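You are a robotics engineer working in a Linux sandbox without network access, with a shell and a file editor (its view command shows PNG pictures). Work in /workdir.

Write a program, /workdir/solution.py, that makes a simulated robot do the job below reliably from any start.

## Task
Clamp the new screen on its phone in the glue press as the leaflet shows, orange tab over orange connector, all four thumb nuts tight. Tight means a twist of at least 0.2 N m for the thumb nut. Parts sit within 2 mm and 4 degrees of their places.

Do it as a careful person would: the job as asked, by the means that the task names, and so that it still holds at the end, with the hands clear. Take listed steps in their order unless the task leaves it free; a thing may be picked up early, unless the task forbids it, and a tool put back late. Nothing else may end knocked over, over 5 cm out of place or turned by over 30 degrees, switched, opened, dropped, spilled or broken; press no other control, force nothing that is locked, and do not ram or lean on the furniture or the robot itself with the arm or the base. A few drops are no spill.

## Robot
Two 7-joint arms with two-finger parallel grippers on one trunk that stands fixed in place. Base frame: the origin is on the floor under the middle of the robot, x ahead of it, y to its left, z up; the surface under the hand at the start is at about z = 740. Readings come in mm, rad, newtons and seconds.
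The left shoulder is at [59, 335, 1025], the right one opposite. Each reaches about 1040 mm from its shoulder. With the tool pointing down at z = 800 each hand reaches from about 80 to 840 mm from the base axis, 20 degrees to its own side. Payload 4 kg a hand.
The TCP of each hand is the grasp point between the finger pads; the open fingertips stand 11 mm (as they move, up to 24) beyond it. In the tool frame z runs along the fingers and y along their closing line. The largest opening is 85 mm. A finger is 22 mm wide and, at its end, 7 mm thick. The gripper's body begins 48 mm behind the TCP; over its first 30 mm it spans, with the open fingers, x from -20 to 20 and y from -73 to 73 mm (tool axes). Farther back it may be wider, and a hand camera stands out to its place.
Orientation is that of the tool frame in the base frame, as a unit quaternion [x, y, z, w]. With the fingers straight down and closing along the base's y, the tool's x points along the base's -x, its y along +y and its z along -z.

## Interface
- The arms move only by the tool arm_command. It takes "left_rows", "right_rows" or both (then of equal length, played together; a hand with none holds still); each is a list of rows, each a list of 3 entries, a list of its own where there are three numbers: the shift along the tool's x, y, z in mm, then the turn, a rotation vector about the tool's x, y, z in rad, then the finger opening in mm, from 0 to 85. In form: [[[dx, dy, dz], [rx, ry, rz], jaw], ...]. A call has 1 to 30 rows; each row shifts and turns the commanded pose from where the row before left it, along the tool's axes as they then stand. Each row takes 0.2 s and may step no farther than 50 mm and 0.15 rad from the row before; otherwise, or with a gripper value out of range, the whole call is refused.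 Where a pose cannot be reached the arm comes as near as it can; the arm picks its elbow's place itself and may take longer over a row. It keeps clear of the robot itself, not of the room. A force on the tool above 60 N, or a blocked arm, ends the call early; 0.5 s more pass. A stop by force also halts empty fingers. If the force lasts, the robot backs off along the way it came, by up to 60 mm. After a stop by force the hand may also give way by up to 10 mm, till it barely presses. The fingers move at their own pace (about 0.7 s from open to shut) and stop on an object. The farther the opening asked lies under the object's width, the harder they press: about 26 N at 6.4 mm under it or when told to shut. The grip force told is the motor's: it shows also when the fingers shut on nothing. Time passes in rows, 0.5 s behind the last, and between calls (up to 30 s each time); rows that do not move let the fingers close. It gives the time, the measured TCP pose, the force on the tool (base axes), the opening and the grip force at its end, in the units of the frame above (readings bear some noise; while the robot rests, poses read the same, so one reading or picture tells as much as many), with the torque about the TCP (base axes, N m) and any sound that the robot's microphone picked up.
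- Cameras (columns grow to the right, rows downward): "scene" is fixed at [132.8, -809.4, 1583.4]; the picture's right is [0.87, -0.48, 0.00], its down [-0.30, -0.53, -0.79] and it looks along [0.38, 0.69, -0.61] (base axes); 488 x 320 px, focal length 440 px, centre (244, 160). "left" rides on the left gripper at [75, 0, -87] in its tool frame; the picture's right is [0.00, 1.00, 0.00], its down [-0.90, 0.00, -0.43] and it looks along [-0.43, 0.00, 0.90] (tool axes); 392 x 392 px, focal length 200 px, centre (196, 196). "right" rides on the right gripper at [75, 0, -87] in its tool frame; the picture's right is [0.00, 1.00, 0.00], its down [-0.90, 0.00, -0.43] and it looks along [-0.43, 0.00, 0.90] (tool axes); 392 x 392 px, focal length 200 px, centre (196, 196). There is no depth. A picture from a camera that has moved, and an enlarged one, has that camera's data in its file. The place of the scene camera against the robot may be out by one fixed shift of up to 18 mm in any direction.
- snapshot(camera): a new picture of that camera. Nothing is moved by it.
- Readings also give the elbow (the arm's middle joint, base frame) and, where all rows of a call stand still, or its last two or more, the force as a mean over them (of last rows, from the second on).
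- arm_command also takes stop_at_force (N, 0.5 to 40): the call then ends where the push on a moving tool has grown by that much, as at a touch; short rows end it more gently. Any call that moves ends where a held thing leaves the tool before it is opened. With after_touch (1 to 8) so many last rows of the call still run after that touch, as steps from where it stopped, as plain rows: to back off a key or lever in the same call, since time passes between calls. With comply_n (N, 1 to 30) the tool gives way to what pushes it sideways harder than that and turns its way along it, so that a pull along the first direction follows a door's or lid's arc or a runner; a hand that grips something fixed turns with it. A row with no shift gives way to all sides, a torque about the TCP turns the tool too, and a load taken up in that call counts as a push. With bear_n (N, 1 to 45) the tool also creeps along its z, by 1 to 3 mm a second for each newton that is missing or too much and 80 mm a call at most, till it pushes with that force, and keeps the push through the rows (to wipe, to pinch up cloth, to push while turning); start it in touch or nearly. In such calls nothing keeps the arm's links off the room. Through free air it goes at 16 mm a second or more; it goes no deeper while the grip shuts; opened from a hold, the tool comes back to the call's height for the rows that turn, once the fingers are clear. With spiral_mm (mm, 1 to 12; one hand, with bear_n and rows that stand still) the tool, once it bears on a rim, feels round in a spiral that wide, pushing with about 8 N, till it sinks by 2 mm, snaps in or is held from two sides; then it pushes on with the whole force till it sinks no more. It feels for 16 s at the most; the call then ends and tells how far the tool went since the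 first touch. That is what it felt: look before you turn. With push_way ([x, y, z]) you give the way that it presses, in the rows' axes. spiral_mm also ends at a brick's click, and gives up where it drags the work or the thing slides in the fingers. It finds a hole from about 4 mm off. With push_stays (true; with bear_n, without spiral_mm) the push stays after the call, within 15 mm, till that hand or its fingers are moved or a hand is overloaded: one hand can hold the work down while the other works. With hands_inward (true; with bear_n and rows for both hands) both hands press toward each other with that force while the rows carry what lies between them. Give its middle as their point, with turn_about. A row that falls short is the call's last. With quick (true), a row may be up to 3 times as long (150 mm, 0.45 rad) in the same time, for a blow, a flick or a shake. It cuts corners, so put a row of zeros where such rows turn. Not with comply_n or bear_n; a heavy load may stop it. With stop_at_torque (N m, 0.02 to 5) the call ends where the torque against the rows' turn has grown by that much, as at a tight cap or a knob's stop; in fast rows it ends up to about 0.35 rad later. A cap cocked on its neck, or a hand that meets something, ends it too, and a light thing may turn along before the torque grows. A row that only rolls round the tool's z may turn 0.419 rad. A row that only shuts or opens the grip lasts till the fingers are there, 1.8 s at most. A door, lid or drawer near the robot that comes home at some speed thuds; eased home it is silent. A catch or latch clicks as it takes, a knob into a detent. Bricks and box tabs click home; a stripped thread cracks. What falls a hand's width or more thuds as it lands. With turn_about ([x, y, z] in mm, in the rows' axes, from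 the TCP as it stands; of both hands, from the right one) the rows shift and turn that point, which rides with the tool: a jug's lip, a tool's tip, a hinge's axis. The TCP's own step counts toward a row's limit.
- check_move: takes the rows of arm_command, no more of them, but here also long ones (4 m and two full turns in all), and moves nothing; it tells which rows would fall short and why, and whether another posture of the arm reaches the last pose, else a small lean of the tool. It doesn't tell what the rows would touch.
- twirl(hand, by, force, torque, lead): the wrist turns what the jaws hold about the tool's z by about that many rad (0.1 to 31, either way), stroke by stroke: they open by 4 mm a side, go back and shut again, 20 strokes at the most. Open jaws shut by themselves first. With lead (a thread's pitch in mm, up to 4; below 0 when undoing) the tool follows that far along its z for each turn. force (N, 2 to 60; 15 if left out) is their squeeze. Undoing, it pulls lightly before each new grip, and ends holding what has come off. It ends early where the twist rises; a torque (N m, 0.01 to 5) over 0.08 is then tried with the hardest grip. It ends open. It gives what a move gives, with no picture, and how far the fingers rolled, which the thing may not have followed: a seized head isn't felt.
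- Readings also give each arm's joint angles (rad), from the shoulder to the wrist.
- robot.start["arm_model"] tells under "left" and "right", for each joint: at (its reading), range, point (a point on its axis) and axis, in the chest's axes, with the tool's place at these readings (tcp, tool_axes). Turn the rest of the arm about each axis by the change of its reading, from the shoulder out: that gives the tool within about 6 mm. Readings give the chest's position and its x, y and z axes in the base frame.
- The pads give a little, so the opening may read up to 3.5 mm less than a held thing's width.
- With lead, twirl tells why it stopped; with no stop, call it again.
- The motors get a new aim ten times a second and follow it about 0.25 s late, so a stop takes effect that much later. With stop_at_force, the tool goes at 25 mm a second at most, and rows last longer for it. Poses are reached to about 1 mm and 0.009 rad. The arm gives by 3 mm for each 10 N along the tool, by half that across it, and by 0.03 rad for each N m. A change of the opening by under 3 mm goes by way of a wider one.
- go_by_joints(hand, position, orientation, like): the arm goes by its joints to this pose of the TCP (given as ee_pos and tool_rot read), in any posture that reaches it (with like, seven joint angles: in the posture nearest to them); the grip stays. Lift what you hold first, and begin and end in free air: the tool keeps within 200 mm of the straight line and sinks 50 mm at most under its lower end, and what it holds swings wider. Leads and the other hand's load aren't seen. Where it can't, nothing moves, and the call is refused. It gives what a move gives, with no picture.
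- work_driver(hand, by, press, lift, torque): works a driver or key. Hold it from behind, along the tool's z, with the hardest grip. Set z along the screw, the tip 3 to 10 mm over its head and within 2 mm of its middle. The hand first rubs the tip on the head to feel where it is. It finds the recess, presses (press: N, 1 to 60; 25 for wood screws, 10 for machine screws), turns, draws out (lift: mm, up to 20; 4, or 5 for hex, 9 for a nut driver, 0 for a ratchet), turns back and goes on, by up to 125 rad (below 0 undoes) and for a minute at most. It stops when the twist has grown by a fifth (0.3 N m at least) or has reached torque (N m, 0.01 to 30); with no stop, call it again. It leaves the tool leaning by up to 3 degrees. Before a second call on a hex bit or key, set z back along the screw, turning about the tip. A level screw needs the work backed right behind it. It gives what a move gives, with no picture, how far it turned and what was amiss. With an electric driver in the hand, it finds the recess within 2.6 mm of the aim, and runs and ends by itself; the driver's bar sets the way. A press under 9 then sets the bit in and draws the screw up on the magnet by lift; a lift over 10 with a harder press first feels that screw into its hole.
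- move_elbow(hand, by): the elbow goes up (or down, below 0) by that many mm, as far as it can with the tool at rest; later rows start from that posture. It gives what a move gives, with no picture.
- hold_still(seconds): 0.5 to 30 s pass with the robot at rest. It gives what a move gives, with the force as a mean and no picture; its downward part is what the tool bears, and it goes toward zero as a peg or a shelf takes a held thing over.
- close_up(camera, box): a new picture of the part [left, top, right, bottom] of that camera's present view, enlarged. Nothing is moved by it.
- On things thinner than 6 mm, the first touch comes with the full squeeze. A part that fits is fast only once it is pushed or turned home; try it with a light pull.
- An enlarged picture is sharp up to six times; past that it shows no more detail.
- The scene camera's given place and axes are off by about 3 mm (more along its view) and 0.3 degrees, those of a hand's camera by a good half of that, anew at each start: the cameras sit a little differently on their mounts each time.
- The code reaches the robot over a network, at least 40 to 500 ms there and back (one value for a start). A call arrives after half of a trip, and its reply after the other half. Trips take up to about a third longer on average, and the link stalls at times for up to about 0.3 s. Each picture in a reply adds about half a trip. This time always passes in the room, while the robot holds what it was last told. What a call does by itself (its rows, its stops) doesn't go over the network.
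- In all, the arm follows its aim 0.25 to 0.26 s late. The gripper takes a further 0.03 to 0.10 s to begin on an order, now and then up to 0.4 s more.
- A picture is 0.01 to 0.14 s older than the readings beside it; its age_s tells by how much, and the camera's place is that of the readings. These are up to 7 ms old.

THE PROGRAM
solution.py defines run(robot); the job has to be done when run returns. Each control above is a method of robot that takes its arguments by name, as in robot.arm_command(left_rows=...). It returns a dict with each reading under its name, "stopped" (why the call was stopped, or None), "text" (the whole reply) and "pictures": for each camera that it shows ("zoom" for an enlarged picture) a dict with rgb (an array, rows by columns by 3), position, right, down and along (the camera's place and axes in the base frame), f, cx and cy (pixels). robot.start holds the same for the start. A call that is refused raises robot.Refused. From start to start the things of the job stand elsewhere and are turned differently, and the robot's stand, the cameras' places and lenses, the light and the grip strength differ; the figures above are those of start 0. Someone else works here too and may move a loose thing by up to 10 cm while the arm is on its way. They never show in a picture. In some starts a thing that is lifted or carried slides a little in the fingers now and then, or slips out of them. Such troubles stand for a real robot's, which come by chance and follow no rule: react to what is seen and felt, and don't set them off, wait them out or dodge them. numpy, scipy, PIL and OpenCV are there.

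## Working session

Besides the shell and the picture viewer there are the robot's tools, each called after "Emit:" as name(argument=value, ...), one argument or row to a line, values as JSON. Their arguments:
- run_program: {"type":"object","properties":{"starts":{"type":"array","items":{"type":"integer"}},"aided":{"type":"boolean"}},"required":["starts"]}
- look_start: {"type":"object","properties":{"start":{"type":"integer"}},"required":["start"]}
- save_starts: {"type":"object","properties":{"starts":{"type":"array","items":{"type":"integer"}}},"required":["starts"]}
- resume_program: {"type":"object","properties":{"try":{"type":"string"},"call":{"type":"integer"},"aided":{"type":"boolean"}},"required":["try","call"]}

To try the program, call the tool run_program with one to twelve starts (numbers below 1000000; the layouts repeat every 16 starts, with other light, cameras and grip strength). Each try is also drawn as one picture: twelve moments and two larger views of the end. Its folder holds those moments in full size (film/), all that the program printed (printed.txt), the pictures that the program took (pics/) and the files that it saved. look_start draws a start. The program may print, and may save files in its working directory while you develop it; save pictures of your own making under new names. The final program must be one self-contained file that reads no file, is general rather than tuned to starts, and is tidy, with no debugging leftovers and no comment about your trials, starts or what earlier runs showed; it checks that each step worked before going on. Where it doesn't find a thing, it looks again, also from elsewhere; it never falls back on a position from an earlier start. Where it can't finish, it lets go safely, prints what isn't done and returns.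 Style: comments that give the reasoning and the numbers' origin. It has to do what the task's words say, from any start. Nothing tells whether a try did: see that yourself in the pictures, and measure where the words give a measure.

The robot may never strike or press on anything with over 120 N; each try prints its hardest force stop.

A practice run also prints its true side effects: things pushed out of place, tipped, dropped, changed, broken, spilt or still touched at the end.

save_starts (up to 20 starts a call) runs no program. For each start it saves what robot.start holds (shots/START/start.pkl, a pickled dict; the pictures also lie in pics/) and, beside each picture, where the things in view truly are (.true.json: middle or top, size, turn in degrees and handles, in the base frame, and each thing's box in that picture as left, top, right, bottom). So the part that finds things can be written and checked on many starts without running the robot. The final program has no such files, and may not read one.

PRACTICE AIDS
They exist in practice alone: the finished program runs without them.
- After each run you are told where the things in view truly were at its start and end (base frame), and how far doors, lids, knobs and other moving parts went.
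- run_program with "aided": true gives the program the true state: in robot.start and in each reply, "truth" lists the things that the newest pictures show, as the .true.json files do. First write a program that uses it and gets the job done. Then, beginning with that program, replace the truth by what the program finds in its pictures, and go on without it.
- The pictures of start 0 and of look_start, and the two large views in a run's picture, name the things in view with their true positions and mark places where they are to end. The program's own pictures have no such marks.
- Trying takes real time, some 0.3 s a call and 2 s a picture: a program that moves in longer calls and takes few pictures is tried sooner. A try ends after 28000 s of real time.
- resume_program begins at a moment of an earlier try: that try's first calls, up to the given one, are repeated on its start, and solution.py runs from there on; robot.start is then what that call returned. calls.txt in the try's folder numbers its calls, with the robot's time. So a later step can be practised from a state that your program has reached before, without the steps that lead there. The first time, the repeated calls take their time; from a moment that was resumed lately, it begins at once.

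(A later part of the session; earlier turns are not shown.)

```bash
cd /workdir; cat dev/p3_arm.py
```

```text
# ------------------------------------------------------------------------------------------------
# The arms
# ------------------------------------------------------------------------------------------------

# From the arm model: the links from shoulder to elbow, to wrist and to TCP.
UPPER_ARM, FOREARM, WRIST = 420.8, 314.4, 309.5
REACH = UPPER_ARM + FOREARM - 4  # the elbow is never quite straight
# How far to stay from the wall. The links reach about 60 mm beyond the elbow, 50 beyond the wrist.
ELBOW_ROOM, WRIST_ROOM, HAND_ROOM = 85.0, 62.0, 12.0
# The roll is the tool's heading as seen from its shoulder: at pi the camera is on the far side.
# The last joint ends just short of 0 and 2 pi, and near its ends the elbow swings out.
LEAST_ROLL, MOST_ROLL = 0.55, 5.75
GIVE = 0.3  # mm a newton, along the tool
ROW_SHIFT, ROW_TURN, ROW_ROLL, CALL_ROWS = 45.0, 0.145, 0.41, 30  # inside the interface's limits


def tool_pose(position, heading, lean=(0, 0, 0)):
    """The tool pointing down, turned to a heading and then tipped by the rotation vector lean."""
    return pose_of(position, rotation(lean) @ rotation(heading * UP) @ TOOL_DOWN)


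def lean_of(tool):
    axis = np.cross(-UP, tool[:3, 2])
    sine = np.linalg.norm(axis)
    return axis * np.arctan2(sine, -tool[2, 2]) / max(sine, 1e-9)


def heading_of(tool):
    return yaw_of(rotation(-lean_of(tool)) @ tool[:3, :3] @ TOOL_DOWN)


def wrist_of(tool):
    return tool[:3, 3] - WRIST * tool[:3, 2]


class Arm:
    def __init__(self, robot, name):
        self.robot, self.name = robot, name
        self.side = 1 if name == 'left' else -1
        self.shoulder = np.array([60.0, 330.0 * self.side, 1025.0])
        self.read(robot.start)
        self.aim = self.pose
        self.jaw = min(self.width, 85.0)  # the opening asked for
        self.lens = robot.start['pictures'][name]
        self.camera = Camera(self.lens, self.pose)
        self.wall = np.inf  # its y

    def read(self, reply):
        def reading(key):
            return np.array(reply[f'{self.name}_{key}'], float)

        self.pose = pose_of(reading('ee_pos'), Rotation.from_quat(reading('tool_rot')).as_matrix())
        self.width = float(reading('grip_width'))
        self.force, self.torque = reading('contact_force'), reading('wrist_torque')
        self.elbow = reading('elbow')
        # The last joint tells the roll roughly, but without doubt about whole turns.
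        rough = np.pi - self.side * reading('joint angles')[6]
        self.roll = rough + wrapped(self.roll_at(self.pose) - rough)

    def bearing(self, position):
        return np.arctan2(position[1] - self.shoulder[1], position[0] - self.shoulder[0])

    def roll_at(self, tool):
        return (heading_of(tool) - self.bearing(tool[:3, 3])) % (2 * np.pi)

    def stretch(self, tool):
        """The distance from shoulder to wrist."""
        return np.linalg.norm(wrist_of(tool) - self.shoulder)

    def within_reach(self, tool):
        """The pose, tipped about the TCP towards the shoulder as far as the arm's length asks."""
        if self.stretch(tool) <= REACH:
            return tool
        home, back = self.shoulder - tool[:3, 3], -tool[:3, 2]
        distance = np.linalg.norm(home)
        allowed = (distance ** 2 + WRIST ** 2 - REACH ** 2) / (2 * distance * WRIST)
        excess = np.arccos(back @ home / distance) - np.arccos(min(allowed, 1))
        axis = np.cross(back, home)
        return pose_of(tool[:3, 3], rotation(axis / np.linalg.norm(axis) * excess) @ tool[:3, :3])

    def past_bounds(self, tool):
        """By how much hand or wrist would be too near the wall."""
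        return max(carry(tool, HAND_CORNERS)[:, 1].max() + HAND_ROOM,
                   wrist_of(tool)[1] + WRIST_ROOM) - self.wall

    def allowed(self, tool):
        """The nearest pose that is within reach and keeps off the wall."""
        tool = self.within_reach(tool)
        return shifted(tool, (0, -max(self.past_bounds(tool), 0), 0))

    def elbow_circle(self, tool):
        """The circle on which the elbow can swing: its middle, and its spokes upward and leftward."""
        line = wrist_of(tool) - self.shoulder
        length = np.linalg.norm(line)
        along = (UPPER_ARM ** 2 - FOREARM ** 2 + length ** 2) / (2 * length)
        left = np.cross(UP, line)
        left *= np.sqrt(max(UPPER_ARM ** 2 - along ** 2, 1)) / np.linalg.norm(left)
        return self.shoulder + along * line / length, np.cross(line / length, left), left

    def swivel(self):
        """The angle by which the elbow has swung to the left from the top of its circle."""
        middle, up, left = self.elbow_circle(self.pose)
        return np.arctan2((self.elbow - middle) @ left, (self.elbow - middle) @ up)

    def raise_elbow(self):
        sag = (1 - np.cos(self.swivel())) * self.elbow_circle(self.pose)[1][2]
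        self.read(self.robot.move_elbow(hand=self.name, by=float(sag + 15)))

    def rows_clear_of_wall(self, changes):
        """How many of the rows may run before the elbow could get too near the wall. A clockwise
        roll of the tool swings it left by a quarter of that angle, by half in fast rows."""
        tool, swivel = self.aim, self.swivel()
        limit = max(self.wall - ELBOW_ROOM, self.elbow[1] + 5)
        for count, change in enumerate(changes):
            tool = nudged(tool, change)
            swivel += max(change[5], 0) * (0.5 if change[5] > ROW_TURN else 0.27)
            middle, up, left = self.elbow_circle(tool)
            if middle[1] + np.cos(swivel) * up[1] + np.sin(min(swivel, np.pi / 2)) * left[1] > limit:
                return count
        return len(changes)

    def play(self, changes, **options):
        """Runs rows of six numbers each. Returns why they were stopped, or None."""
        while len(changes):
            if self.rows_clear_of_wall(changes[:3]) < len(changes[:3]) and self.swivel() > 0.1:
                self.raise_elbow()
            count = max(self.rows_clear_of_wall(changes[:CALL_ROWS]), 1)
            part, changes = changes[:count], changes[count:]
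            options[f'{self.name}_rows'] = [[c[:3].tolist(), c[3:].tolist(), self.jaw] for c in part]
            reply = self.robot.arm_command(**options)
            self.read(reply)
            self.follow_aim(part, reply['stopped'])
            if 'bear_n' in options:  # the commanded pose has crept along
                self.aim = raised(self.aim, self.pose[2, 3] - self.aim[2, 3] - self.force[2] * GIVE)
            if reply['stopped']:
                return reply['stopped']
        return None

    def follow_aim(self, changes, stopped):
        """Rows move the commanded pose, which no reading tells. The tool comes to rest about
        0.4 mm from it, anew after each move, so a running mean of that error estimates it."""
        def distance(aim):
            return np.linalg.norm(change_between(aim, self.pose) * (1, 1, 1, 100, 100, 100))

        way = []
        for change in changes:
            way += [nudged(self.aim, share * change) for share in np.linspace(0, 1, 21)]
            self.aim = way[-1]
        if stopped:  # it then lies on the rows' line, as far along as the tool got
            self.aim = min(way, key=distance)
        if distance(self.aim) > 4:
            self.aim = self.pose
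        elif np.any(changes) and not stopped and np.linalg.norm(self.force) < 3:
            self.aim = nudged(self.aim, change_between(self.aim, self.pose) / 4)

    def way_to(self, goal, step):
        """Rows along the straight line to a pose, rolling the way that the last joint allows."""
        start, end = self.aim[:3, 3], goal[:3, 3]
        roll = self.roll + wrapped(self.roll_at(self.aim) - self.roll)
        headings = self.bearing(start) + roll, self.bearing(end) + self.roll_at(goal)
        count = int(np.linalg.norm(end - start) / step) + 1
        while True:
            stages = zip(*[np.linspace(a, b, count + 1)[1:] for a, b in (
                (start, end), headings, (lean_of(self.aim), lean_of(goal)))])
            poses = [self.aim] + [self.allowed(tool_pose(*stage)) for stage in stages]
            changes = np.array([change_between(a, b) for a, b in zip(poses, poses[1:])])
            turn = max(np.linalg.norm(changes[:, 3:], axis=1).max(), np.ptp(headings) / count)
            if turn <= ROW_TURN and np.linalg.norm(changes[:, :3], axis=1).max() <= ROW_SHIFT:
                return changes
            count = max(count + 1, int(count * turn / ROW_TURN))

    def move(self, goal):
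        """Goes through free air."""
        stopped = self.play(self.way_to(goal, ROW_SHIFT))
        if stopped:
            raise Trouble(f'the {self.name} arm was {stopped}')
        if np.linalg.norm(self.pose[:3, 3] - self.allowed(goal)[:3, 3]) > 12:
            raise Trouble(f'the {self.name} arm has fallen short')

    def feel(self, goal, step=5.0, force=6.0):
        """Goes until it touches something, and tells whether it did. A stop comes 0.25 s late and
        the arm gives by 1 mm for 3 N, so each mm of the step adds some 4 N to the touch."""
        return self.play(self.way_to(goal, step), stop_at_force=force) is not None

    def rise(self, height):
        self.move(raised(self.aim, height))

    def touch_down(self, depth, force=3.0):
        """Sinks slowly by so much at most, and tells whether it touched something."""
        return self.feel(raised(self.aim, -depth), step=1, force=force)

    def settle(self, goal, points, tolerance):
        """Goes to the goal again and again, until it comes to rest with the points (in the tool's
        frame) within the tolerance of where the goal has them; heights count less. The joints
        stop in steps, so each time the tool leans a hair differently, which brings other steps."""
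        for attempt in range(24):
            off = (carry(self.pose, points) - carry(goal, points)) * (1, 1, 0.4)
            if np.linalg.norm(off, axis=1).max() < tolerance * (1 + attempt / 24):
                return
            lean = 0.003 * np.array([np.cos(2.4 * attempt), np.sin(2.4 * attempt), 0])
            self.feel(nudged(goal, (0, 0, 0, *lean)), force=3)

    def turning(self, axis, angle, step):
        """Rows that turn the tool clockwise, as seen from above, about a pose's vertical."""
        upright = np.linalg.norm(lean_of(self.pose)) < 0.02
        count = int(abs(angle) / min(step, ROW_ROLL if upright else ROW_TURN)) + 1
        if upright and apart(self.pose, axis) < 1:  # a pure roll may be faster than other rows
            return [np.array([0, 0, 0, 0, 0, angle / count])] * count
        count = max(count, int(abs(angle) / ROW_TURN) + 1)
        pivot = pose_of(axis[:3, 3])
        turned = pivot @ level_pose(yaw=-angle / count) @ inverse(pivot) @ self.aim
        return [change_between(self.aim, turned)] * count

    def free_turn(self, axis):
        """How far the tool can turn clockwise about a pose's vertical."""
        pivot = pose_of(axis[:3, 3])
        for angle in np.arange(0, self.roll - LEAST_ROLL, 0.05):
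            if self.stretch(pivot @ level_pose(yaw=-angle) @ inverse(pivot) @ self.pose) > REACH:
                return angle
        return self.roll - LEAST_ROLL

    def set_jaw(self, opening):
        self.jaw = float(np.clip(opening, 0, 85))
        self.play([np.zeros(6)])

    def grips(self, kind):
        """The pads give, so the opening may read up to 3.5 mm less than the part's width."""
        return -4 < self.width - kind.grip < 2

    def look(self, points):
        """A close-up that takes in these points."""
        local = carry(inverse(self.pose @ self.camera.mount), points)
        pixels = local[:, :2] / np.maximum(local[:, 2:], 1) * self.lens['f']
        pixels += self.lens['cx'], self.lens['cy']
        whole = len(self.lens['rgb'])
        size = np.clip(np.ptp(pixels, axis=0).max(), whole / 6, whole)  # sharp up to six times
        corner = np.clip((pixels.min(0) + pixels.max(0) - size) / 2, 0, whole - size)
        return self.close_up([*corner, *(corner + size)])

    def close_up(self, box):
        reply = self.robot.close_up(camera=self.name, box=[float(v) for v in box])
        picture = reply['pictures']['zoom']
        self.camera.note(picture, self.pose)
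        return View(picture, self.camera, self.width)
```

```bash
cd /workdir; cat dev/p4_plan.py
```

```text
# ------------------------------------------------------------------------------------------------
# What is known of the bench
# ------------------------------------------------------------------------------------------------

# Doubts about a pose, along and about the part's own axes.
ANY_POSE = (8, 8, 5, 0.1, 0.1, 0.1)
AT_REST = (8, 8, 0.02, 1e-4, 1e-4, 0.1)
SEEN, WELL_SEEN = 0.55, 0.7  # a part counts as seen where this share of its edges fits


class Bench:
    def __init__(self):
        self.table = 740.0  # roughly; a touch on the press tells it exactly
        self.press = self.board = None
        self.loose, self.placed = [], []
        self.room = self.bare = None  # maps: distance from tall things, and from all but bare bench

    @property
    def parts(self):
        return [part for part in (self.press, self.board) if part] + self.loose + self.placed

    @property
    def top(self):
        """The height of the highest thing that a hand has to pass over."""
        return max(part.top for part in self.parts)

    def on_press(self, height, stud=(0, 0)):
        return self.press.pose @ level_pose(*stud, height)

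    def place(self, part):
        self.loose.remove(part)
        self.placed.append(part)

    def loose_parts(self, kind):
        parts = [part for part in self.loose if part.kind is kind]
        if not parts:
            raise Trouble(f'no {kind.name} is found')
        return parts

    def missing(self):
        """The kinds of which fewer parts are known than the job needs."""
        known = [part.kind for part in self.loose + self.placed]
        return [kind for kind, count in NEEDED.items() if known.count(kind) < count]

    def surface_under(self, kind, points):
        """The heights at which a kind of part is borne at these places."""
        heights = np.full(len(points), self.table)
        for below in (self.board, self.press, *self.placed):
            if below and not below.kind.round:
                # What is not yet in the phone lies on its rim.
                rise = MOULD_FLOOR if below.kind is MOULD else below.kind.size[2]
                if below is self.board and kind in (PHONE, SCREEN):
                    rise = PEDESTAL_HEIGHT
                heights[below.beside(points)[0] < 0] = below.pose[2, 3] + rise
        return heights

    def resting(self, kind, flat):
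        """How a part lies at this place: as low as all under it allows. So the mould may lie
        aslant, with one end on the parts board. The outermost 2 mm are too doubtful to count."""
        x, y = (0, 0) if kind.round else np.array(kind.size[:2]) / 2 - 2
        spots = filled(block((-x, x), (-y, y), (0, 0)), 4)
        heights = self.surface_under(kind, carry(flat, spots)) - flat[2, 3]
        if np.ptp(heights) == 0:
            return raised(flat, heights[0])
        along, across, z = linprog(UP, -(spots + UP), -heights, bounds=(None, None)).x
        return nudged(flat, (0, 0, z, across, -along, 0))

    def locate(self, kind, views, guess, reach, margin=0.08):
        """Fits a part's pose, and returns it with the share of edges that fit. The part is taken
        to rest on what is known, which is more exact, unless a free pose fits better by the margin."""
        # A round part's turn is free, so the grips tried can be parallel to the press's sides.
        flat = level_pose(*guess[:3, 3], yaw_of(self.press.pose if kind.round else guess))
        rest, rest_share = fit(kind, views, self.resting(kind, flat), AT_REST, reach)
        # The phone's rim confuses the screen's edges too much to tell its height.
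        on_phone = kind is SCREEN and self.placed and apart(rest, self.press.pose) < 6
        if rest_share > 1 - margin or on_phone:
            return rest, rest_share
        free, free_share = fit(kind, views, flat if kind.round else guess, ANY_POSE, reach)
        sunk = Part(kind, free).corners()[:, 2].min() < self.table - 3
        better = free_share > rest_share + margin and not sunk
        return (free, free_share) if better else (rest, rest_share)

    def find_press(self, views):
        for _, guess in search(PRESS, views, self.table + BASE_HEIGHT)[:3]:
            pose, share = fit(PRESS, views, guess, AT_REST, 5)
            if share > 0.1:
                # The leaflet shows the orange ends at the right, which is towards -y.
                self.press = Part(PRESS, pose @ level_pose(yaw=np.pi * (pose[1, 0] > 0)))
                return

    def find_loose(self, views):
        """Looks for each part that isn't known, large ones first: the orange tab would pass for a
        buffer and the plate's knob for a nut, but they lie inside the outlines found before."""
        for score, guess in search(BOARD, views, self.table)[:1]:
            if score > 0.6:
                self.board = Part(BOARD, fit(BOARD, views, guess, AT_REST)[0])
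        # Seen aslant, what stands high on the press would pass for a part that lies behind it.
        knobs = [Part(NUT, raised(part.pose, KNOB_TOP - NUT.size[2]))
                 for part in self.placed if part.kind is PLATE]
        for part, view in product(knobs + [part for part in self.placed if part.kind.round], views):
            view.hide(part.corners())
        for kind in dict.fromkeys(self.missing()):
            if kind.round and self.room is None:
                self.draw_maps(views)
            if kind.round and knobs:
                self.find_on_studs(kind, views)
            self.find(kind, views)
        if self.room is None:
            self.draw_maps(views)

    def find_on_studs(self, kind, views):
        """Looks for buffers or nuts that have been left somewhere along a stud."""
        level = BUFFER_LEVEL if kind is BUFFER else NUT_LEVEL
        for stud in STUDS:
            seat = Part(kind, self.on_press(level, stud))
            if kind in self.missing() and not self.taken(kind, seat.pose):
                fits = [fit(kind, self.best_views(views, seat), self.on_press(height, stud),
                            (0.5, 0.5, 3, 0.01, 0.01, 0), 3)
                        for height in np.arange(level, STUD_HEIGHT + 3, 3)]
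                pose, share = max(fits, key=lambda result: result[1])
                if share > SEEN:
                    self.loose.append(Part(kind, pose))
                    for view in views:
                        view.hide(self.loose[-1].corners())

    def find(self, kind, views):
        """Searches the bench, the rests on the parts board and the top of the press, where a part
        may have fallen. What fits in all views counts first; the height of the rest is in doubt."""
        heights = [self.table, self.table + PEDESTAL_HEIGHT][::-1 if kind in (PHONE, SCREEN) else 1]
        doubtful = []
        for height in (*heights, *self.surface_under(kind, self.press.pose[None, :3, 3])):
            for score, guess in search(kind, views, height) if kind in self.missing() else []:
                if score > 0.45 and kind in self.missing() and not self.taken(kind, guess):
                    best = self.best_views(views, Part(kind, guess))
                    pose, share = self.locate(kind, best, guess, 6, margin=0.4)
                    if share > 0.8:
                        self.add(kind, pose)
                    elif share > 0.45:
                        doubtful.append((share, pose))
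        for _, pose in sorted(doubtful, key=lambda candidate: -candidate[0]):
            self.add(kind, pose)

    def add(self, kind, pose):
        if kind in self.missing() and not self.taken(kind, pose):
            self.loose.append(Part(kind, pose))

    @staticmethod
    def best_views(views, part):
        """The three views that show most of a part, from nearest."""
        def merit(view):
            shown = view.shows(view.project(part.corners())).mean()
            return shown - apart(view.pose, part.pose) / 1000

        return sorted(views, key=merit)[-3:]

    def taken(self, kind, pose):
        """Whether what seems a part at this pose is rather a piece of something known."""
        if kind.round and look_up(self.room, pose[:3, 3]) < -10:
            return True
        for other in self.loose + self.placed:
            if other.kind is kind or (other.kind is PLATE and kind is NUT):
                if apart(other.pose, pose) < 0.7 * kind.size[1]:
                    return True
            elif other.kind in (PHONE, SCREEN) and other.beside(pose[:3, 3])[0] < 3:
                if other in self.loose or (kind.round and other is self.placed[-1]):
                    return True
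        return False

    def draw_maps(self, views):
        """All that is neither blue bench, dark floor nor a known part is taken to be tall: the
        wall, the leaflet on its stand, the rack, and whatever no view shows."""
        def distance_from(area):
            return cv2.distanceTransform(1 - area.astype(np.uint8), cv2.DIST_L2, 3)

        rgb, points = top_view(views, self.table), map_points(self.table)
        lit = rgb.max(-1) > 0.25
        blue = likeness('blue', rgb) > 0.5
        strange = lit & ~blue | (rgb.max(-1) == 0)
        for part in self.parts:
            strange &= part.beside(points)[0] > 12
        tall = cv2.morphologyEx(strange.astype(np.uint8), cv2.MORPH_CLOSE, np.ones((5, 5)))
        tall |= small_patches(1 - tall, 8000)  # the blue and black things printed in the leaflet
        tall = cv2.morphologyEx(tall, cv2.MORPH_OPEN, np.ones((33, 33)))  # wider than a nut
        self.room = distance_from(tall) - distance_from(1 - tall)
        self.bare = distance_from(cv2.medianBlur((~(lit & blue)).astype(np.uint8), 5))

    def free_spot(self, kind):
        """A clear place in front of the robot, where both hands reach straight down."""
        spots = np.array(list(product(range(380, 640, 10), range(-200, 210, 10), [self.table])))
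        gaps = np.min([part.beside(spots)[0] for part in self.parts] + [look_up(self.bare, spots)], 0)
        gaps = np.minimum(gaps, np.hypot(*kind.size[:2]) / 2 + 45)
        best = np.argmax(gaps - 0.02 * np.linalg.norm(spots - (540, 0, self.table), axis=1))
        return level_pose(*spots[best], yaw_of(self.press.pose))

    def around(self, part, pose):
        """What a hand must keep off when it holds the part at this pose. The stack that the part
        lies on is no such thing: its layers are made to be gripped where they lie."""
        gaps = {other: other.beside(pose[:3, 3])[0] for other in self.parts if other is not part}
        return [other for other, gap in gaps.items()
                if gap < 100 and not (gap < 0 and other in self.placed)]

    def crowding(self, points, obstacles):
        """The cost of having the hand's points where they are; infinite if they touch a thing."""
        gaps = np.array([part.clearance(points) for part in obstacles]
                        + [4 * (points[:, 2].min() - self.table + 2)])
        if gaps.min() < 1:
            return np.inf
        tall = look_up(self.room, points).min()
        return 0.08 * (np.maximum(6 - gaps, 0) ** 2).sum() + 0.05 * max(25 - tall, 0)


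# ------------------------------------------------------------------------------------------------
# Choosing hand and grip. Costs only rank the choices; 1 is about as bad as a lean of 8 degrees.
# ------------------------------------------------------------------------------------------------

FINGER_ROOM = 10.0  # the fingers come and go with 5 mm to spare on each side
WORKING_LEAN, MOST_LEAN = np.radians([20, 30])  # at the press, and to fetch a part from far out
FIRST_SWING = 0.7   # a nut is set on with room to turn it by twice this angle


@lru_cache(maxsize=None)
def holds(kind, most_lean):
    """The ways to grip a kind of part, as (cost, the tool's pose in the part's frame). The tool
    may lean about the line along which its fingers close, so that the pads stay upright."""
    by_middle = kind.round or kind is PLATE  # a round thing is gripped, from any side
    headings = np.arange(0, 2 * np.pi, np.pi / 12) if by_middle else (0, np.pi)
    leans = np.arange(0 if by_middle else -most_lean, most_lean + 0.01, np.radians(5))
    shifts = (0, -4, 4) if by_middle else (0, -10, 10, -20, 20)
    ways = []
    for heading, lean, shift, lift in product(headings, leans, shifts, (0, 1.2)[:2 - kind.round]):
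        # The height sets the fingertips' lower corner at kind.tips.
        height = tip_reach(kind.grip) * np.cos(lean) + FINGER_HALF_WIDTH * abs(np.sin(lean))
        # A leaning pad meets the part nearer to that corner; half of this is made up for.
        slant = (height - 5) * np.tan(lean) / 2
        if by_middle and abs(shift - slant) > 7:
            continue
        hold = tool_pose((shift + slant, 0, kind.tips + lift + height), 0, (0, lean, 0))
        cost = 7 * abs(lean) + abs(shift) * (0.12 if by_middle else 0.03) + lift
        ways.append((cost, level_pose(yaw=heading) @ hold))
    return ways


def awkwardness(arm, tool, slack=0):
    """The cost of a pose for an arm; infinite where the arm doesn't get there."""
    over_the_middle = -arm.side * tool[1, 3]
    short = arm.stretch(raised(tool, 15)) - (REACH - 3)  # each mm of it tips the tool by 0.2 degrees
    if short > slack or over_the_middle > 220 or not LEAST_ROLL <= arm.roll_at(tool) <= MOST_ROLL:
        return np.inf
    past_bounds = arm.past_bounds(tool)
    if past_bounds > 0:
        return np.inf
    inward = -tool[:2, 2] @ (tool[:2, 3] - arm.shoulder[:2]) / apart(tool, pose_of(arm.shoulder))
    # An inward lean swings the elbow out.
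    return (0.002 * over_the_middle + 10 * max(inward, 0) + 0.4 * max(short, 0)
            + 0.04 * max(past_bounds + 25, 0))


def rolled(arm, pose, hold, roll):
    """A round part's pose, turned about the vertical so that the tool that holds it has this roll."""
    turn = rotation((roll - arm.roll_at(pose @ hold)) * UP)
    return pose_of(pose[:3, 3], turn @ pose[:3, :3])


@dataclass
class Plan:
    cost: float
    arm: Arm
    part: Part
    hold: np.ndarray  # the tool's pose in the part's frame
    goal: np.ndarray  # the part's pose at the end


def best_plan(bench, arms, part, goal, start=None, obstacles=()):
    """The easiest way to bring a part to a goal with one grip, or None."""
    kind, options = part.kind, []
    start = part.pose if start is None else start
    onto_press = goal[2, 3] > bench.table + 1
    swing = FIRST_SWING if kind is NUT and onto_press else 0
    for arm, (cost, hold) in product(arms, holds(kind, WORKING_LEAN if onto_press else MOST_LEAN)):
        pick = start @ hold
        cost += awkwardness(arm, pick, slack=12)
        if cost == np.inf:
            continue
        if kind.round:  # with the camera on the far side, a lean is outward
            ends = [rolled(arm, goal, hold, np.pi + swing)]
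            cost += np.inf if arm.stretch(rolled(arm, goal, hold, np.pi - swing) @ hold) > REACH else 0
        else:
            ends = [goal @ level_pose(yaw=yaw) for yaw in np.arange(0, 6, kind.period)]
        for end in ends:
            rolls = arm.roll, arm.roll_at(pick), arm.roll_at(end @ hold)
            # The orange end is best seen from the camera's side, the tool's +x.
            seen_badly = kind in (PHONE, SCREEN) and hold[0, 0] < 0
            total = cost + awkwardness(arm, end @ hold) + 0.1 * abs(np.diff(rolls)).sum() + seen_badly
            options.append(Plan(total, arm, part, hold, end))

    # Clearance takes long to work out, so only for plans that can still win.
    points = hand_points(kind.grip + FINGER_ROOM, kind.grip)
    at_start, at_goal = [bench.around(part, pose) + list(obstacles) for pose in (start, goal)]
    if kind is SCREEN:  # where it lies on the phone, the fingertips have to stay over the rim
        at_start += [layer for layer in bench.placed if layer.kind is PHONE]
    best = None
    for plan in sorted(options, key=lambda plan: plan.cost):
        if plan.cost >= (best.cost if best else np.inf):
            break
        plan.cost += bench.crowding(carry(start @ plan.hold, points), at_start)
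        if plan.cost < (best.cost if best else np.inf):
            plan.cost += bench.crowding(carry(plan.goal @ plan.hold, points), at_goal)
        if plan.cost < (best.cost if best else np.inf):
            best = plan
    return best


def fingertip_at(arm, point, heading):
    """The tool's pose with its shut fingertips at a point, leaning as far as the reach asks."""
    tool = tool_pose(point + tip_reach(0) * UP, heading)
    for _ in range(2):
        tool = arm.within_reach(tool)
        tips = carry(tool, [(a * FINGER_HALF_WIDTH, b * FINGER_THICKNESS, tip_reach(0))
                            for a, b in QUADRANTS])
        tool = shifted(tool, point - (*tips[:, :2].mean(0), tips[:, 2].min()))
    return tool


def best_pull(bench, arm, part):
    """For a flat part that lies too far out to be gripped: how to draw it nearer with the shut
    fingertips behind one of its sides. Returns the tool's first pose and the way, or None."""
    length, width, _ = part.kind.size
    outline = filled(block((-length / 2, length / 2), (-width / 2, width / 2), (1.5, 1.5)), 4)
    others = [other for other in bench.parts if other is not part]
    spot, home = bench.free_spot(part.kind), pose_of(arm.shoulder)
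    choices = []
    for side_middle in np.array([(length, 0, 0), (-length, 0, 0), (0, width, 0), (0, -width, 0)]) / 2:
        behind = carry(part.pose, side_middle)
        out = (behind - part.pose[:3, 3]) * (1, 1, 0) / np.linalg.norm(side_middle)
        headings = yaw_of(part.pose) + np.arange(4) * np.pi / 2
        heading = min(headings, key=lambda h: abs(wrapped(h - arm.bearing(behind) - np.pi)))
        # The fingertips are 11 mm to their side, and come down with 6 mm to spare.
        first = fingertip_at(arm, behind + 17 * out + 2 * UP, heading)
        for way in range(0, 100, 6):
            moved = shifted(part.pose, -way * out)
            gain = apart(part.pose, home) - apart(moved, home)
            if (gain < 0 or min(other.clearance(carry(moved, outline)) for other in others) < 2 or
                    bench.crowding(carry(shifted(first, -way * out), hand_points(0, 0)), others) > 9):
                break
            if gain > 5:  # best is a place where it can be gripped, else the nearest
                plan = best_plan(bench, [arm], part, spot, start=moved)
                choices.append((plan.cost + way / 100 if plan else 100 - gain / 10, first, -way * out))
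    return min(choices, key=lambda choice: choice[0])[1:] if choices else None
```

```bash
cd /workdir; sed -n 1,330p dev/p5_job.py
```

```text
# ------------------------------------------------------------------------------------------------
# The job
# ------------------------------------------------------------------------------------------------

FIRM, LIGHT = 9.0, 3.5  # the opening asked lies this far under a part's width: 26 N and about 10 N
# Torques in N m. The task asks for 0.2; a mean of three readings is good to about 0.03. The fingers
# slip over a nut's corners at 0.35 to 0.55, depending on their strength.
SNUG, ENOUGH, TIGHT = 0.12, 0.25, 0.29
# Where to try next, along and across the press, when a part doesn't go in.
RETRIES = [(0, 0), (0, 0), *np.multiply(QUADRANTS, 0.35), (0.7, 0), (-0.7, 0), (0, 0.7), (0, -0.7)]
COAXING_REACH = 14.0  # a screen that lies no farther than this from its place is pushed there


class Job:
    def __init__(self, robot):
        self.robot = robot
        self.arms = self.left, self.right = Arm(robot, 'left'), Arm(robot, 'right')
        self.bench = Bench()
        self.active = None  # the arm that is out over the bench
        self.carrying = None  # the plan for the part in its fingers
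        self.surveys = 0
        self.left.wall = wall_in([View(self.left.lens, self.left.camera, self.left.width)],
                                 self.bench.table)

    # ---- Getting about -------------------------------------------------------------------------

    def park(self, arm):
        """Up and in, before the arm's own shoulder: clear of the other arm's ground."""
        spot = (390, 370, 1000) if arm is self.left else (350, -480, 1000)
        if apart(arm.pose, pose_of(spot)) > 30:
            roll = np.clip(arm.roll, 1.0, 5.3)
            self.travel(arm, tool_pose(spot, arm.bearing(spot) + roll))

    def use(self, arm):
        if self.active is not arm:
            self.park(self.right if arm is self.left else self.left)
            self.active = arm

    def travel(self, arm, goal, hang=60.0):
        """Goes to a pose, or straight above it, at a height where all that hangs so far under the
        TCP clears the things on the bench."""
        height = (self.bench.top if self.bench.press else 900) + hang
        if arm.pose[2, 3] < height - 3:
            arm.rise(height - arm.pose[2, 3])
        arm.move(raised(goal, max(height - goal[2, 3], 0)))
        if abs(arm.swivel()) > 0.7:  # an elbow that hangs far out would soon be low over the bench
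            arm.raise_elbow()

    # ---- Looking the bench over ----------------------------------------------------------------

    def survey(self):
        """Pictures of the whole bench from 390 mm above it. Each new survey is made from other
        places, so that what was hidden or lay in a glare shows."""
        forward, aside = [(0, 0), (45, -60), (-70, 40)][self.surveys % 3]
        self.surveys += 1
        stations = [(self.left, 335), (self.left, 40), (self.right, -255)]
        views = []
        for arm, y in stations[::-1] if self.active is self.right else stations:
            self.use(arm)
            arm.jaw = 60.0
            self.travel(arm, tool_pose((590 + forward, y + aside, 1040), 1.5 * np.pi))
            # The upper half of the picture is free of fingers and looks nearly straight down.
            views += [arm.close_up((left, 0, left + 220, 220)) for left in (0, 172)]
        self.left.wall = max(self.left.wall, wall_in(views, self.bench.table))
        return views

    def rivet_views(self, arm):
        """Close-ups of the press from three sides, at three heights."""
        self.use(arm)
        press, views = self.bench.press, []
        stands = [(1.2, 125, -25), (3.1, 110, 0), (5.0, 140, 25)]
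        for roll, height, aside in stands[::-1] if arm.roll > np.pi else stands:
            spot = press.pose[:3, 3] + height * UP
            tool = arm.within_reach(tool_pose(spot, arm.bearing(spot) + roll))
            self.travel(arm, nudged(tool, (-45, aside, 0, 0, 0, 0)))
            views.append(arm.look(press.corners(5)))
        return views

    def touch(self, arm, spot, heading):
        """The height of the surface at a spot, felt with shut fingers that start above it."""
        tool = fingertip_at(arm, spot, heading)
        if arm.feel(raised(tool, 5)):
            arm.rise(4)
        if not arm.touch_down(20):
            raise Trouble('the press is not where it was seen')
        return min(carry(arm.pose, body.reshape(-1, 3))[:, 2].min() for body in finger_bodies(0))

    def touch_press(self, arm):
        """The height of the press's base: a picture alone can't tell it from a shift of the
        camera along its view."""
        spot = self.bench.press.pose[:3, 3]
        heading = arm.bearing(spot) + arm.roll
        arm.jaw = 0.0
        self.travel(arm, fingertip_at(arm, spot, heading))
        return self.touch(arm, spot, heading)

    def calibrate(self):
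        """Finds how both cameras sit on their hands, and the press's exact place, from its rivets."""
        press = self.bench.press
        views = self.rivet_views(self.right) + self.rivet_views(self.left)
        height = self.touch_press(self.left)
        self.bench.table = height - BASE_HEIGHT
        guess = raised(press.pose, height - press.pose[2, 3])
        sightings = []
        for view in views:
            seen_at, _ = fit(PRESS, [view], guess, (3, 3, 3, 0.005, 0.005, 0.02), 5)
            sightings.append(sight(RIVET_EDGES, view, seen_at, 1.0))

        def misses(changes):
            for arm, change in zip(self.arms, changes[3:].reshape(2, 6)):
                arm.camera.mount = nudged(NOMINAL_MOUNT, change)
            press.pose = guess @ level_pose(changes[0], changes[1], 0, changes[2])
            return np.concatenate([sighting.misses(press.pose) for sighting in sightings])

        # The cameras are said to be off by some 2 mm and 0.2 degrees.
        spread = np.r_[5, 5, 0.03, np.tile([1.5, 1.5, 1.5, 0.004, 0.004, 0.004], 2)]
        left_over = misses(robust_solve(misses, spread, 0.25, np.zeros(15)))
        if (abs(left_over) < 0.5).sum() < 0.4 * len(views) * len(RIVET_EDGES.points):
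            raise Trouble('the rivets of the press are not seen well')

    def get_bearings(self):
        views = self.survey()
        self.bench.find_press(views)
        if not self.bench.press:
            raise Trouble('the press is not found')
        self.calibrate()
        self.bench.find_loose(views)

    def look_again(self):
        self.bench.loose = []
        self.bench.find_loose(self.survey())

    # ---- Picking up ----------------------------------------------------------------------------

    def pick(self, plan, goal):
        """Grips the plan's part after two looks at it. Returns the plan as it was carried out, or
        None if the first look shows that this hand can't bring it to the goal."""
        arm, part, bench = plan.arm, plan.part, self.bench
        kind = part.kind
        self.use(arm)
        arm.jaw = kind.grip + FINGER_ROOM
        self.travel(arm, part.pose @ plan.hold)
        views = [arm.look(part.corners(15))]
        part.pose, share = bench.locate(kind, views, part.pose, 8)
        if share < SEEN:
            raise Trouble(f'the {kind.name} is no longer where it was')
        plan = best_plan(bench, [arm], part, goal)
        if plan is None:
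            return None
        if np.linalg.norm(change_between(arm.pose, part.pose @ plan.hold)[3:]) > 0.05:
            self.travel(arm, part.pose @ plan.hold)

        if arm.feel(raised(part.pose @ plan.hold, kind.size[2] + 4)):
            raise Trouble(f'something is in the way to the {kind.name}')
        views.append(arm.look(part.corners(6)))
        before = part.pose
        part.pose, share = bench.locate(kind, views, before, 2.5)
        if fit(kind, views[-1:], part.pose, (0.3, 0.3, 0.3, 0.003, 0.003, 0.003), 1.5)[1] < SEEN:
            raise Trouble(f'the {kind.name} has been moved')
        grip = part.pose @ plan.hold
        if arm.feel(grip, step=3, force=4):
            if arm.pose[2, 3] > grip[2, 3] + 2.5:
                raise Trouble(f'a finger has met something beside the {kind.name}')
            grip = raised(grip, arm.pose[2, 3] - grip[2, 3] + 1)
        arm.settle(grip, [(0, 0, 0)], 0.5 if kind is SCREEN else 0.8)
        if kind is SCREEN:  # fingers that shut at full pace ride up over so thin an edge
            arm.set_jaw(kind.grip + 2)
            arm.set_jaw(kind.grip - LIGHT)
        arm.set_jaw(kind.grip - FIRM)
        self.check_grip(arm, kind)
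        plan.hold = inverse(part.pose) @ arm.pose
        self.carrying = plan
        return plan

    @staticmethod
    def check_grip(arm, kind):
        if not arm.grips(kind):
            raise Trouble(f'the {kind.name} is not in the fingers')

    # ---- Putting in place ----------------------------------------------------------------------

    def measure_hold(self, plan):
        """Looks how the part sits in the fingers."""
        arm, kind = plan.arm, plan.part.kind
        self.check_grip(arm, kind)
        view = arm.look(Part(kind, arm.pose @ inverse(plan.hold)).corners(5))
        guess = view.tool @ inverse(plan.hold)
        # The pads fix it across them; it can slide along them and tip about the closing line.
        spread = ((2, 2, 1.5, 0.02, 0.02, 0.03) if kind.round or kind is PLATE else
                  (3, 0.7, 1.5, 0.005, 0.05, 0.01))
        pose, share = fit(kind, [view], guess, spread, 4)
        if share < SEEN:
            raise Trouble(f'the {kind.name} has slipped in the fingers')
        plan.hold = inverse(pose) @ view.tool

    def height_over_goal(self, plan):
        return (plan.arm.pose @ inverse(plan.hold))[2, 3] - plan.goal[2, 3]

    def line_up(self, plan, height, offset=(0, 0), tolerance=0.5):
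        """Brings the held part to a height over its goal."""
        arm, kind = plan.arm, plan.part.kind
        tool = raised(plan.goal @ level_pose(*offset), height) @ plan.hold
        if arm.feel(tool):
            self.check_grip(arm, kind)
        ends = [(0, 0, 0)] if kind.round else [(-50, 0, 0), (50, 0, 0)]
        arm.settle(tool, carry(inverse(plan.hold), ends), tolerance)

    def bring_over(self, plan, entry):
        """Carries the part to just over the height at which it meets its guides. It is measured
        in the fingers after the way there, and again after the way down."""
        arm, kind = plan.arm, plan.part.kind
        on_studs = kind in (PLATE, BUFFER, NUT) and apart(plan.part.pose, plan.goal) < 2
        if not on_studs:
            self.travel(arm, plan.goal @ plan.hold, hang=plan.hold[2, 3] + 14)
            self.measure_hold(plan)
            if arm.feel(raised(plan.goal, entry + 3) @ plan.hold):
                self.check_grip(arm, kind)
                raise Trouble(f'the {kind.name} has met something on its way down')
        self.measure_hold(plan)

    def lower(self, plan, entry):
        """Lowers the part until it rests at its goal. Where it catches, as on a guide or on the
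        step where a stud's thread begins, it is lifted just clear and lined up anew."""
        arm, kind = plan.arm, plan.part.kind
        for offset in RETRIES:
            self.line_up(plan, min(entry + 1.2, self.height_over_goal(plan)), offset)
            if not arm.touch_down(3.7):
                # It is in its guides now, where it may rub a little.
                arm.feel(raised(arm.aim, -self.height_over_goal(plan) - 3), step=1.5, force=6)
            self.check_grip(arm, kind)
            if self.height_over_goal(plan) < 1.5:
                return
            arm.feel(raised(arm.aim, 2))
            self.measure_hold(plan)
        raise Trouble(f'the {kind.name} does not go into its place')

    def let_go(self, plan):
        arm, kind = plan.arm, plan.part.kind
        plan.part.pose = arm.pose @ inverse(plan.hold)
        arm.set_jaw(kind.grip + FINGER_ROOM - 2)
        self.carrying = None
        arm.rise(kind.size[2] + 8)

    def lies_right(self, plan):
        """Looks at a part that has been let go. The limits are stricter than the task's 2 mm and
        4 degrees, as pictures err by some tenths of a millimetre."""
        part, kind = plan.part, plan.part.kind
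        view = plan.arm.look(Part(kind, plan.goal).corners(6))
        pose, share = fit(kind, [view], plan.goal, (2, 2, 0.7, 0.01, 0.01, 0.03), 3)
        if share < WELL_SEEN:
            raise Trouble(f'the {kind.name} is not seen in its place')
        part.pose = pose
        off = change_between(plan.goal, pose)
        return np.hypot(*off[:2]) < 1.7 and abs(off[2]) < 1.5 and np.linalg.norm(off[3:]) < 0.03

    def nearest_arm(self, pose):
        return min(self.arms, key=lambda arm: apart(pose, pose_of(arm.shoulder)))

    def pull_nearer(self, part):
        arm = self.nearest_arm(part.pose)
        pull = None if part.kind.round or part.kind is PLATE else best_pull(self.bench, arm, part)
        if pull is None:
            raise Trouble(f'the {part.kind.name} cannot be gripped where it lies')
        first, way = pull
        self.use(arm)
        arm.jaw = 0.0
        self.travel(arm, first)
        if arm.feel(first):
            raise Trouble(f'there is no room behind the {part.kind.name}')
        if arm.feel(shifted(first, way * (1 + 6 / np.linalg.norm(way))), step=3):
            raise Trouble(f'the {part.kind.name} does not slide')
        arm.move(shifted(arm.aim, -3 * way / np.linalg.norm(way)))
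        part.pose = shifted(part.pose, way)

    def set_aside(self, part):
        """Moves a part towards a clear place from which either hand can take it."""
        spot = self.bench.free_spot(part.kind)
        plan = best_plan(self.bench, self.arms, part, spot)
        if plan is None:
            return self.pull_nearer(part)
        plan = self.pick(plan, spot)
        if plan:
            self.bring_over(plan, 0)
            self.lower(plan, 0)
            self.let_go(plan)
            self.lies_right(plan)  # here the look only serves to know its new place

    def take(self, kind, goal):
        """Grips the loose part of this kind that is easiest to bring to the goal."""
        for _ in range(6):
            parts = self.bench.loose_parts(kind)
            in_the_way = [part for part in parts if apart(part.pose, goal) < 20]
            parts = in_the_way or parts
            plans = [best_plan(self.bench, self.arms, part, goal) for part in parts]
            if not any(plans):
                self.set_aside(parts[0])
            elif self.pick(min(filter(None, plans), key=lambda plan: plan.cost), goal):
                return self.carrying
        raise Trouble(f'the {kind.name} cannot be brought to its place')

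    def put(self, kind, goal, entry):
        """Puts a part at a goal, where it meets its guides at the height entry above it."""
        for _ in range(3):
            plan = self.take(kind, goal)
            self.bring_over(plan, entry)
            self.lower(plan, entry)
            self.let_go(plan)
            if self.lies_right(plan):
                return self.bench.place(plan.part)
        raise Trouble(f'the {kind.name} does not lie right')

    def put_screen(self):
        """The screen has half a millimetre to spare on each side. If it stays on the phone's rim,
        too little of its edge stands out to grip it again, so it is coaxed in."""
        goal = self.on_layer(PHONE, SCREEN_LEVEL)
        screen = self.bench.loose_parts(SCREEN)[0]
        if screen.astray(goal) > COAXING_REACH:
            goal = self.lay_screen(goal)
        arm = self.nearest_arm(goal)
        self.use(arm)
        for depth in (0.2, 0.5, 0.8, 1.1, 1.1):
            astray = self.look_at_screen(arm, screen, goal)
            if astray < 2.5 and self.seated(arm, goal):
                screen.pose = goal
                return self.bench.place(screen)
            self.coax_screen(arm, goal, astray, depth)
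        raise Trouble('the screen does not drop into the phone')

    def lay_screen(self, goal):
        """Lets the screen go over the phone: the fingertips stop on the rim, so it drops the last
```

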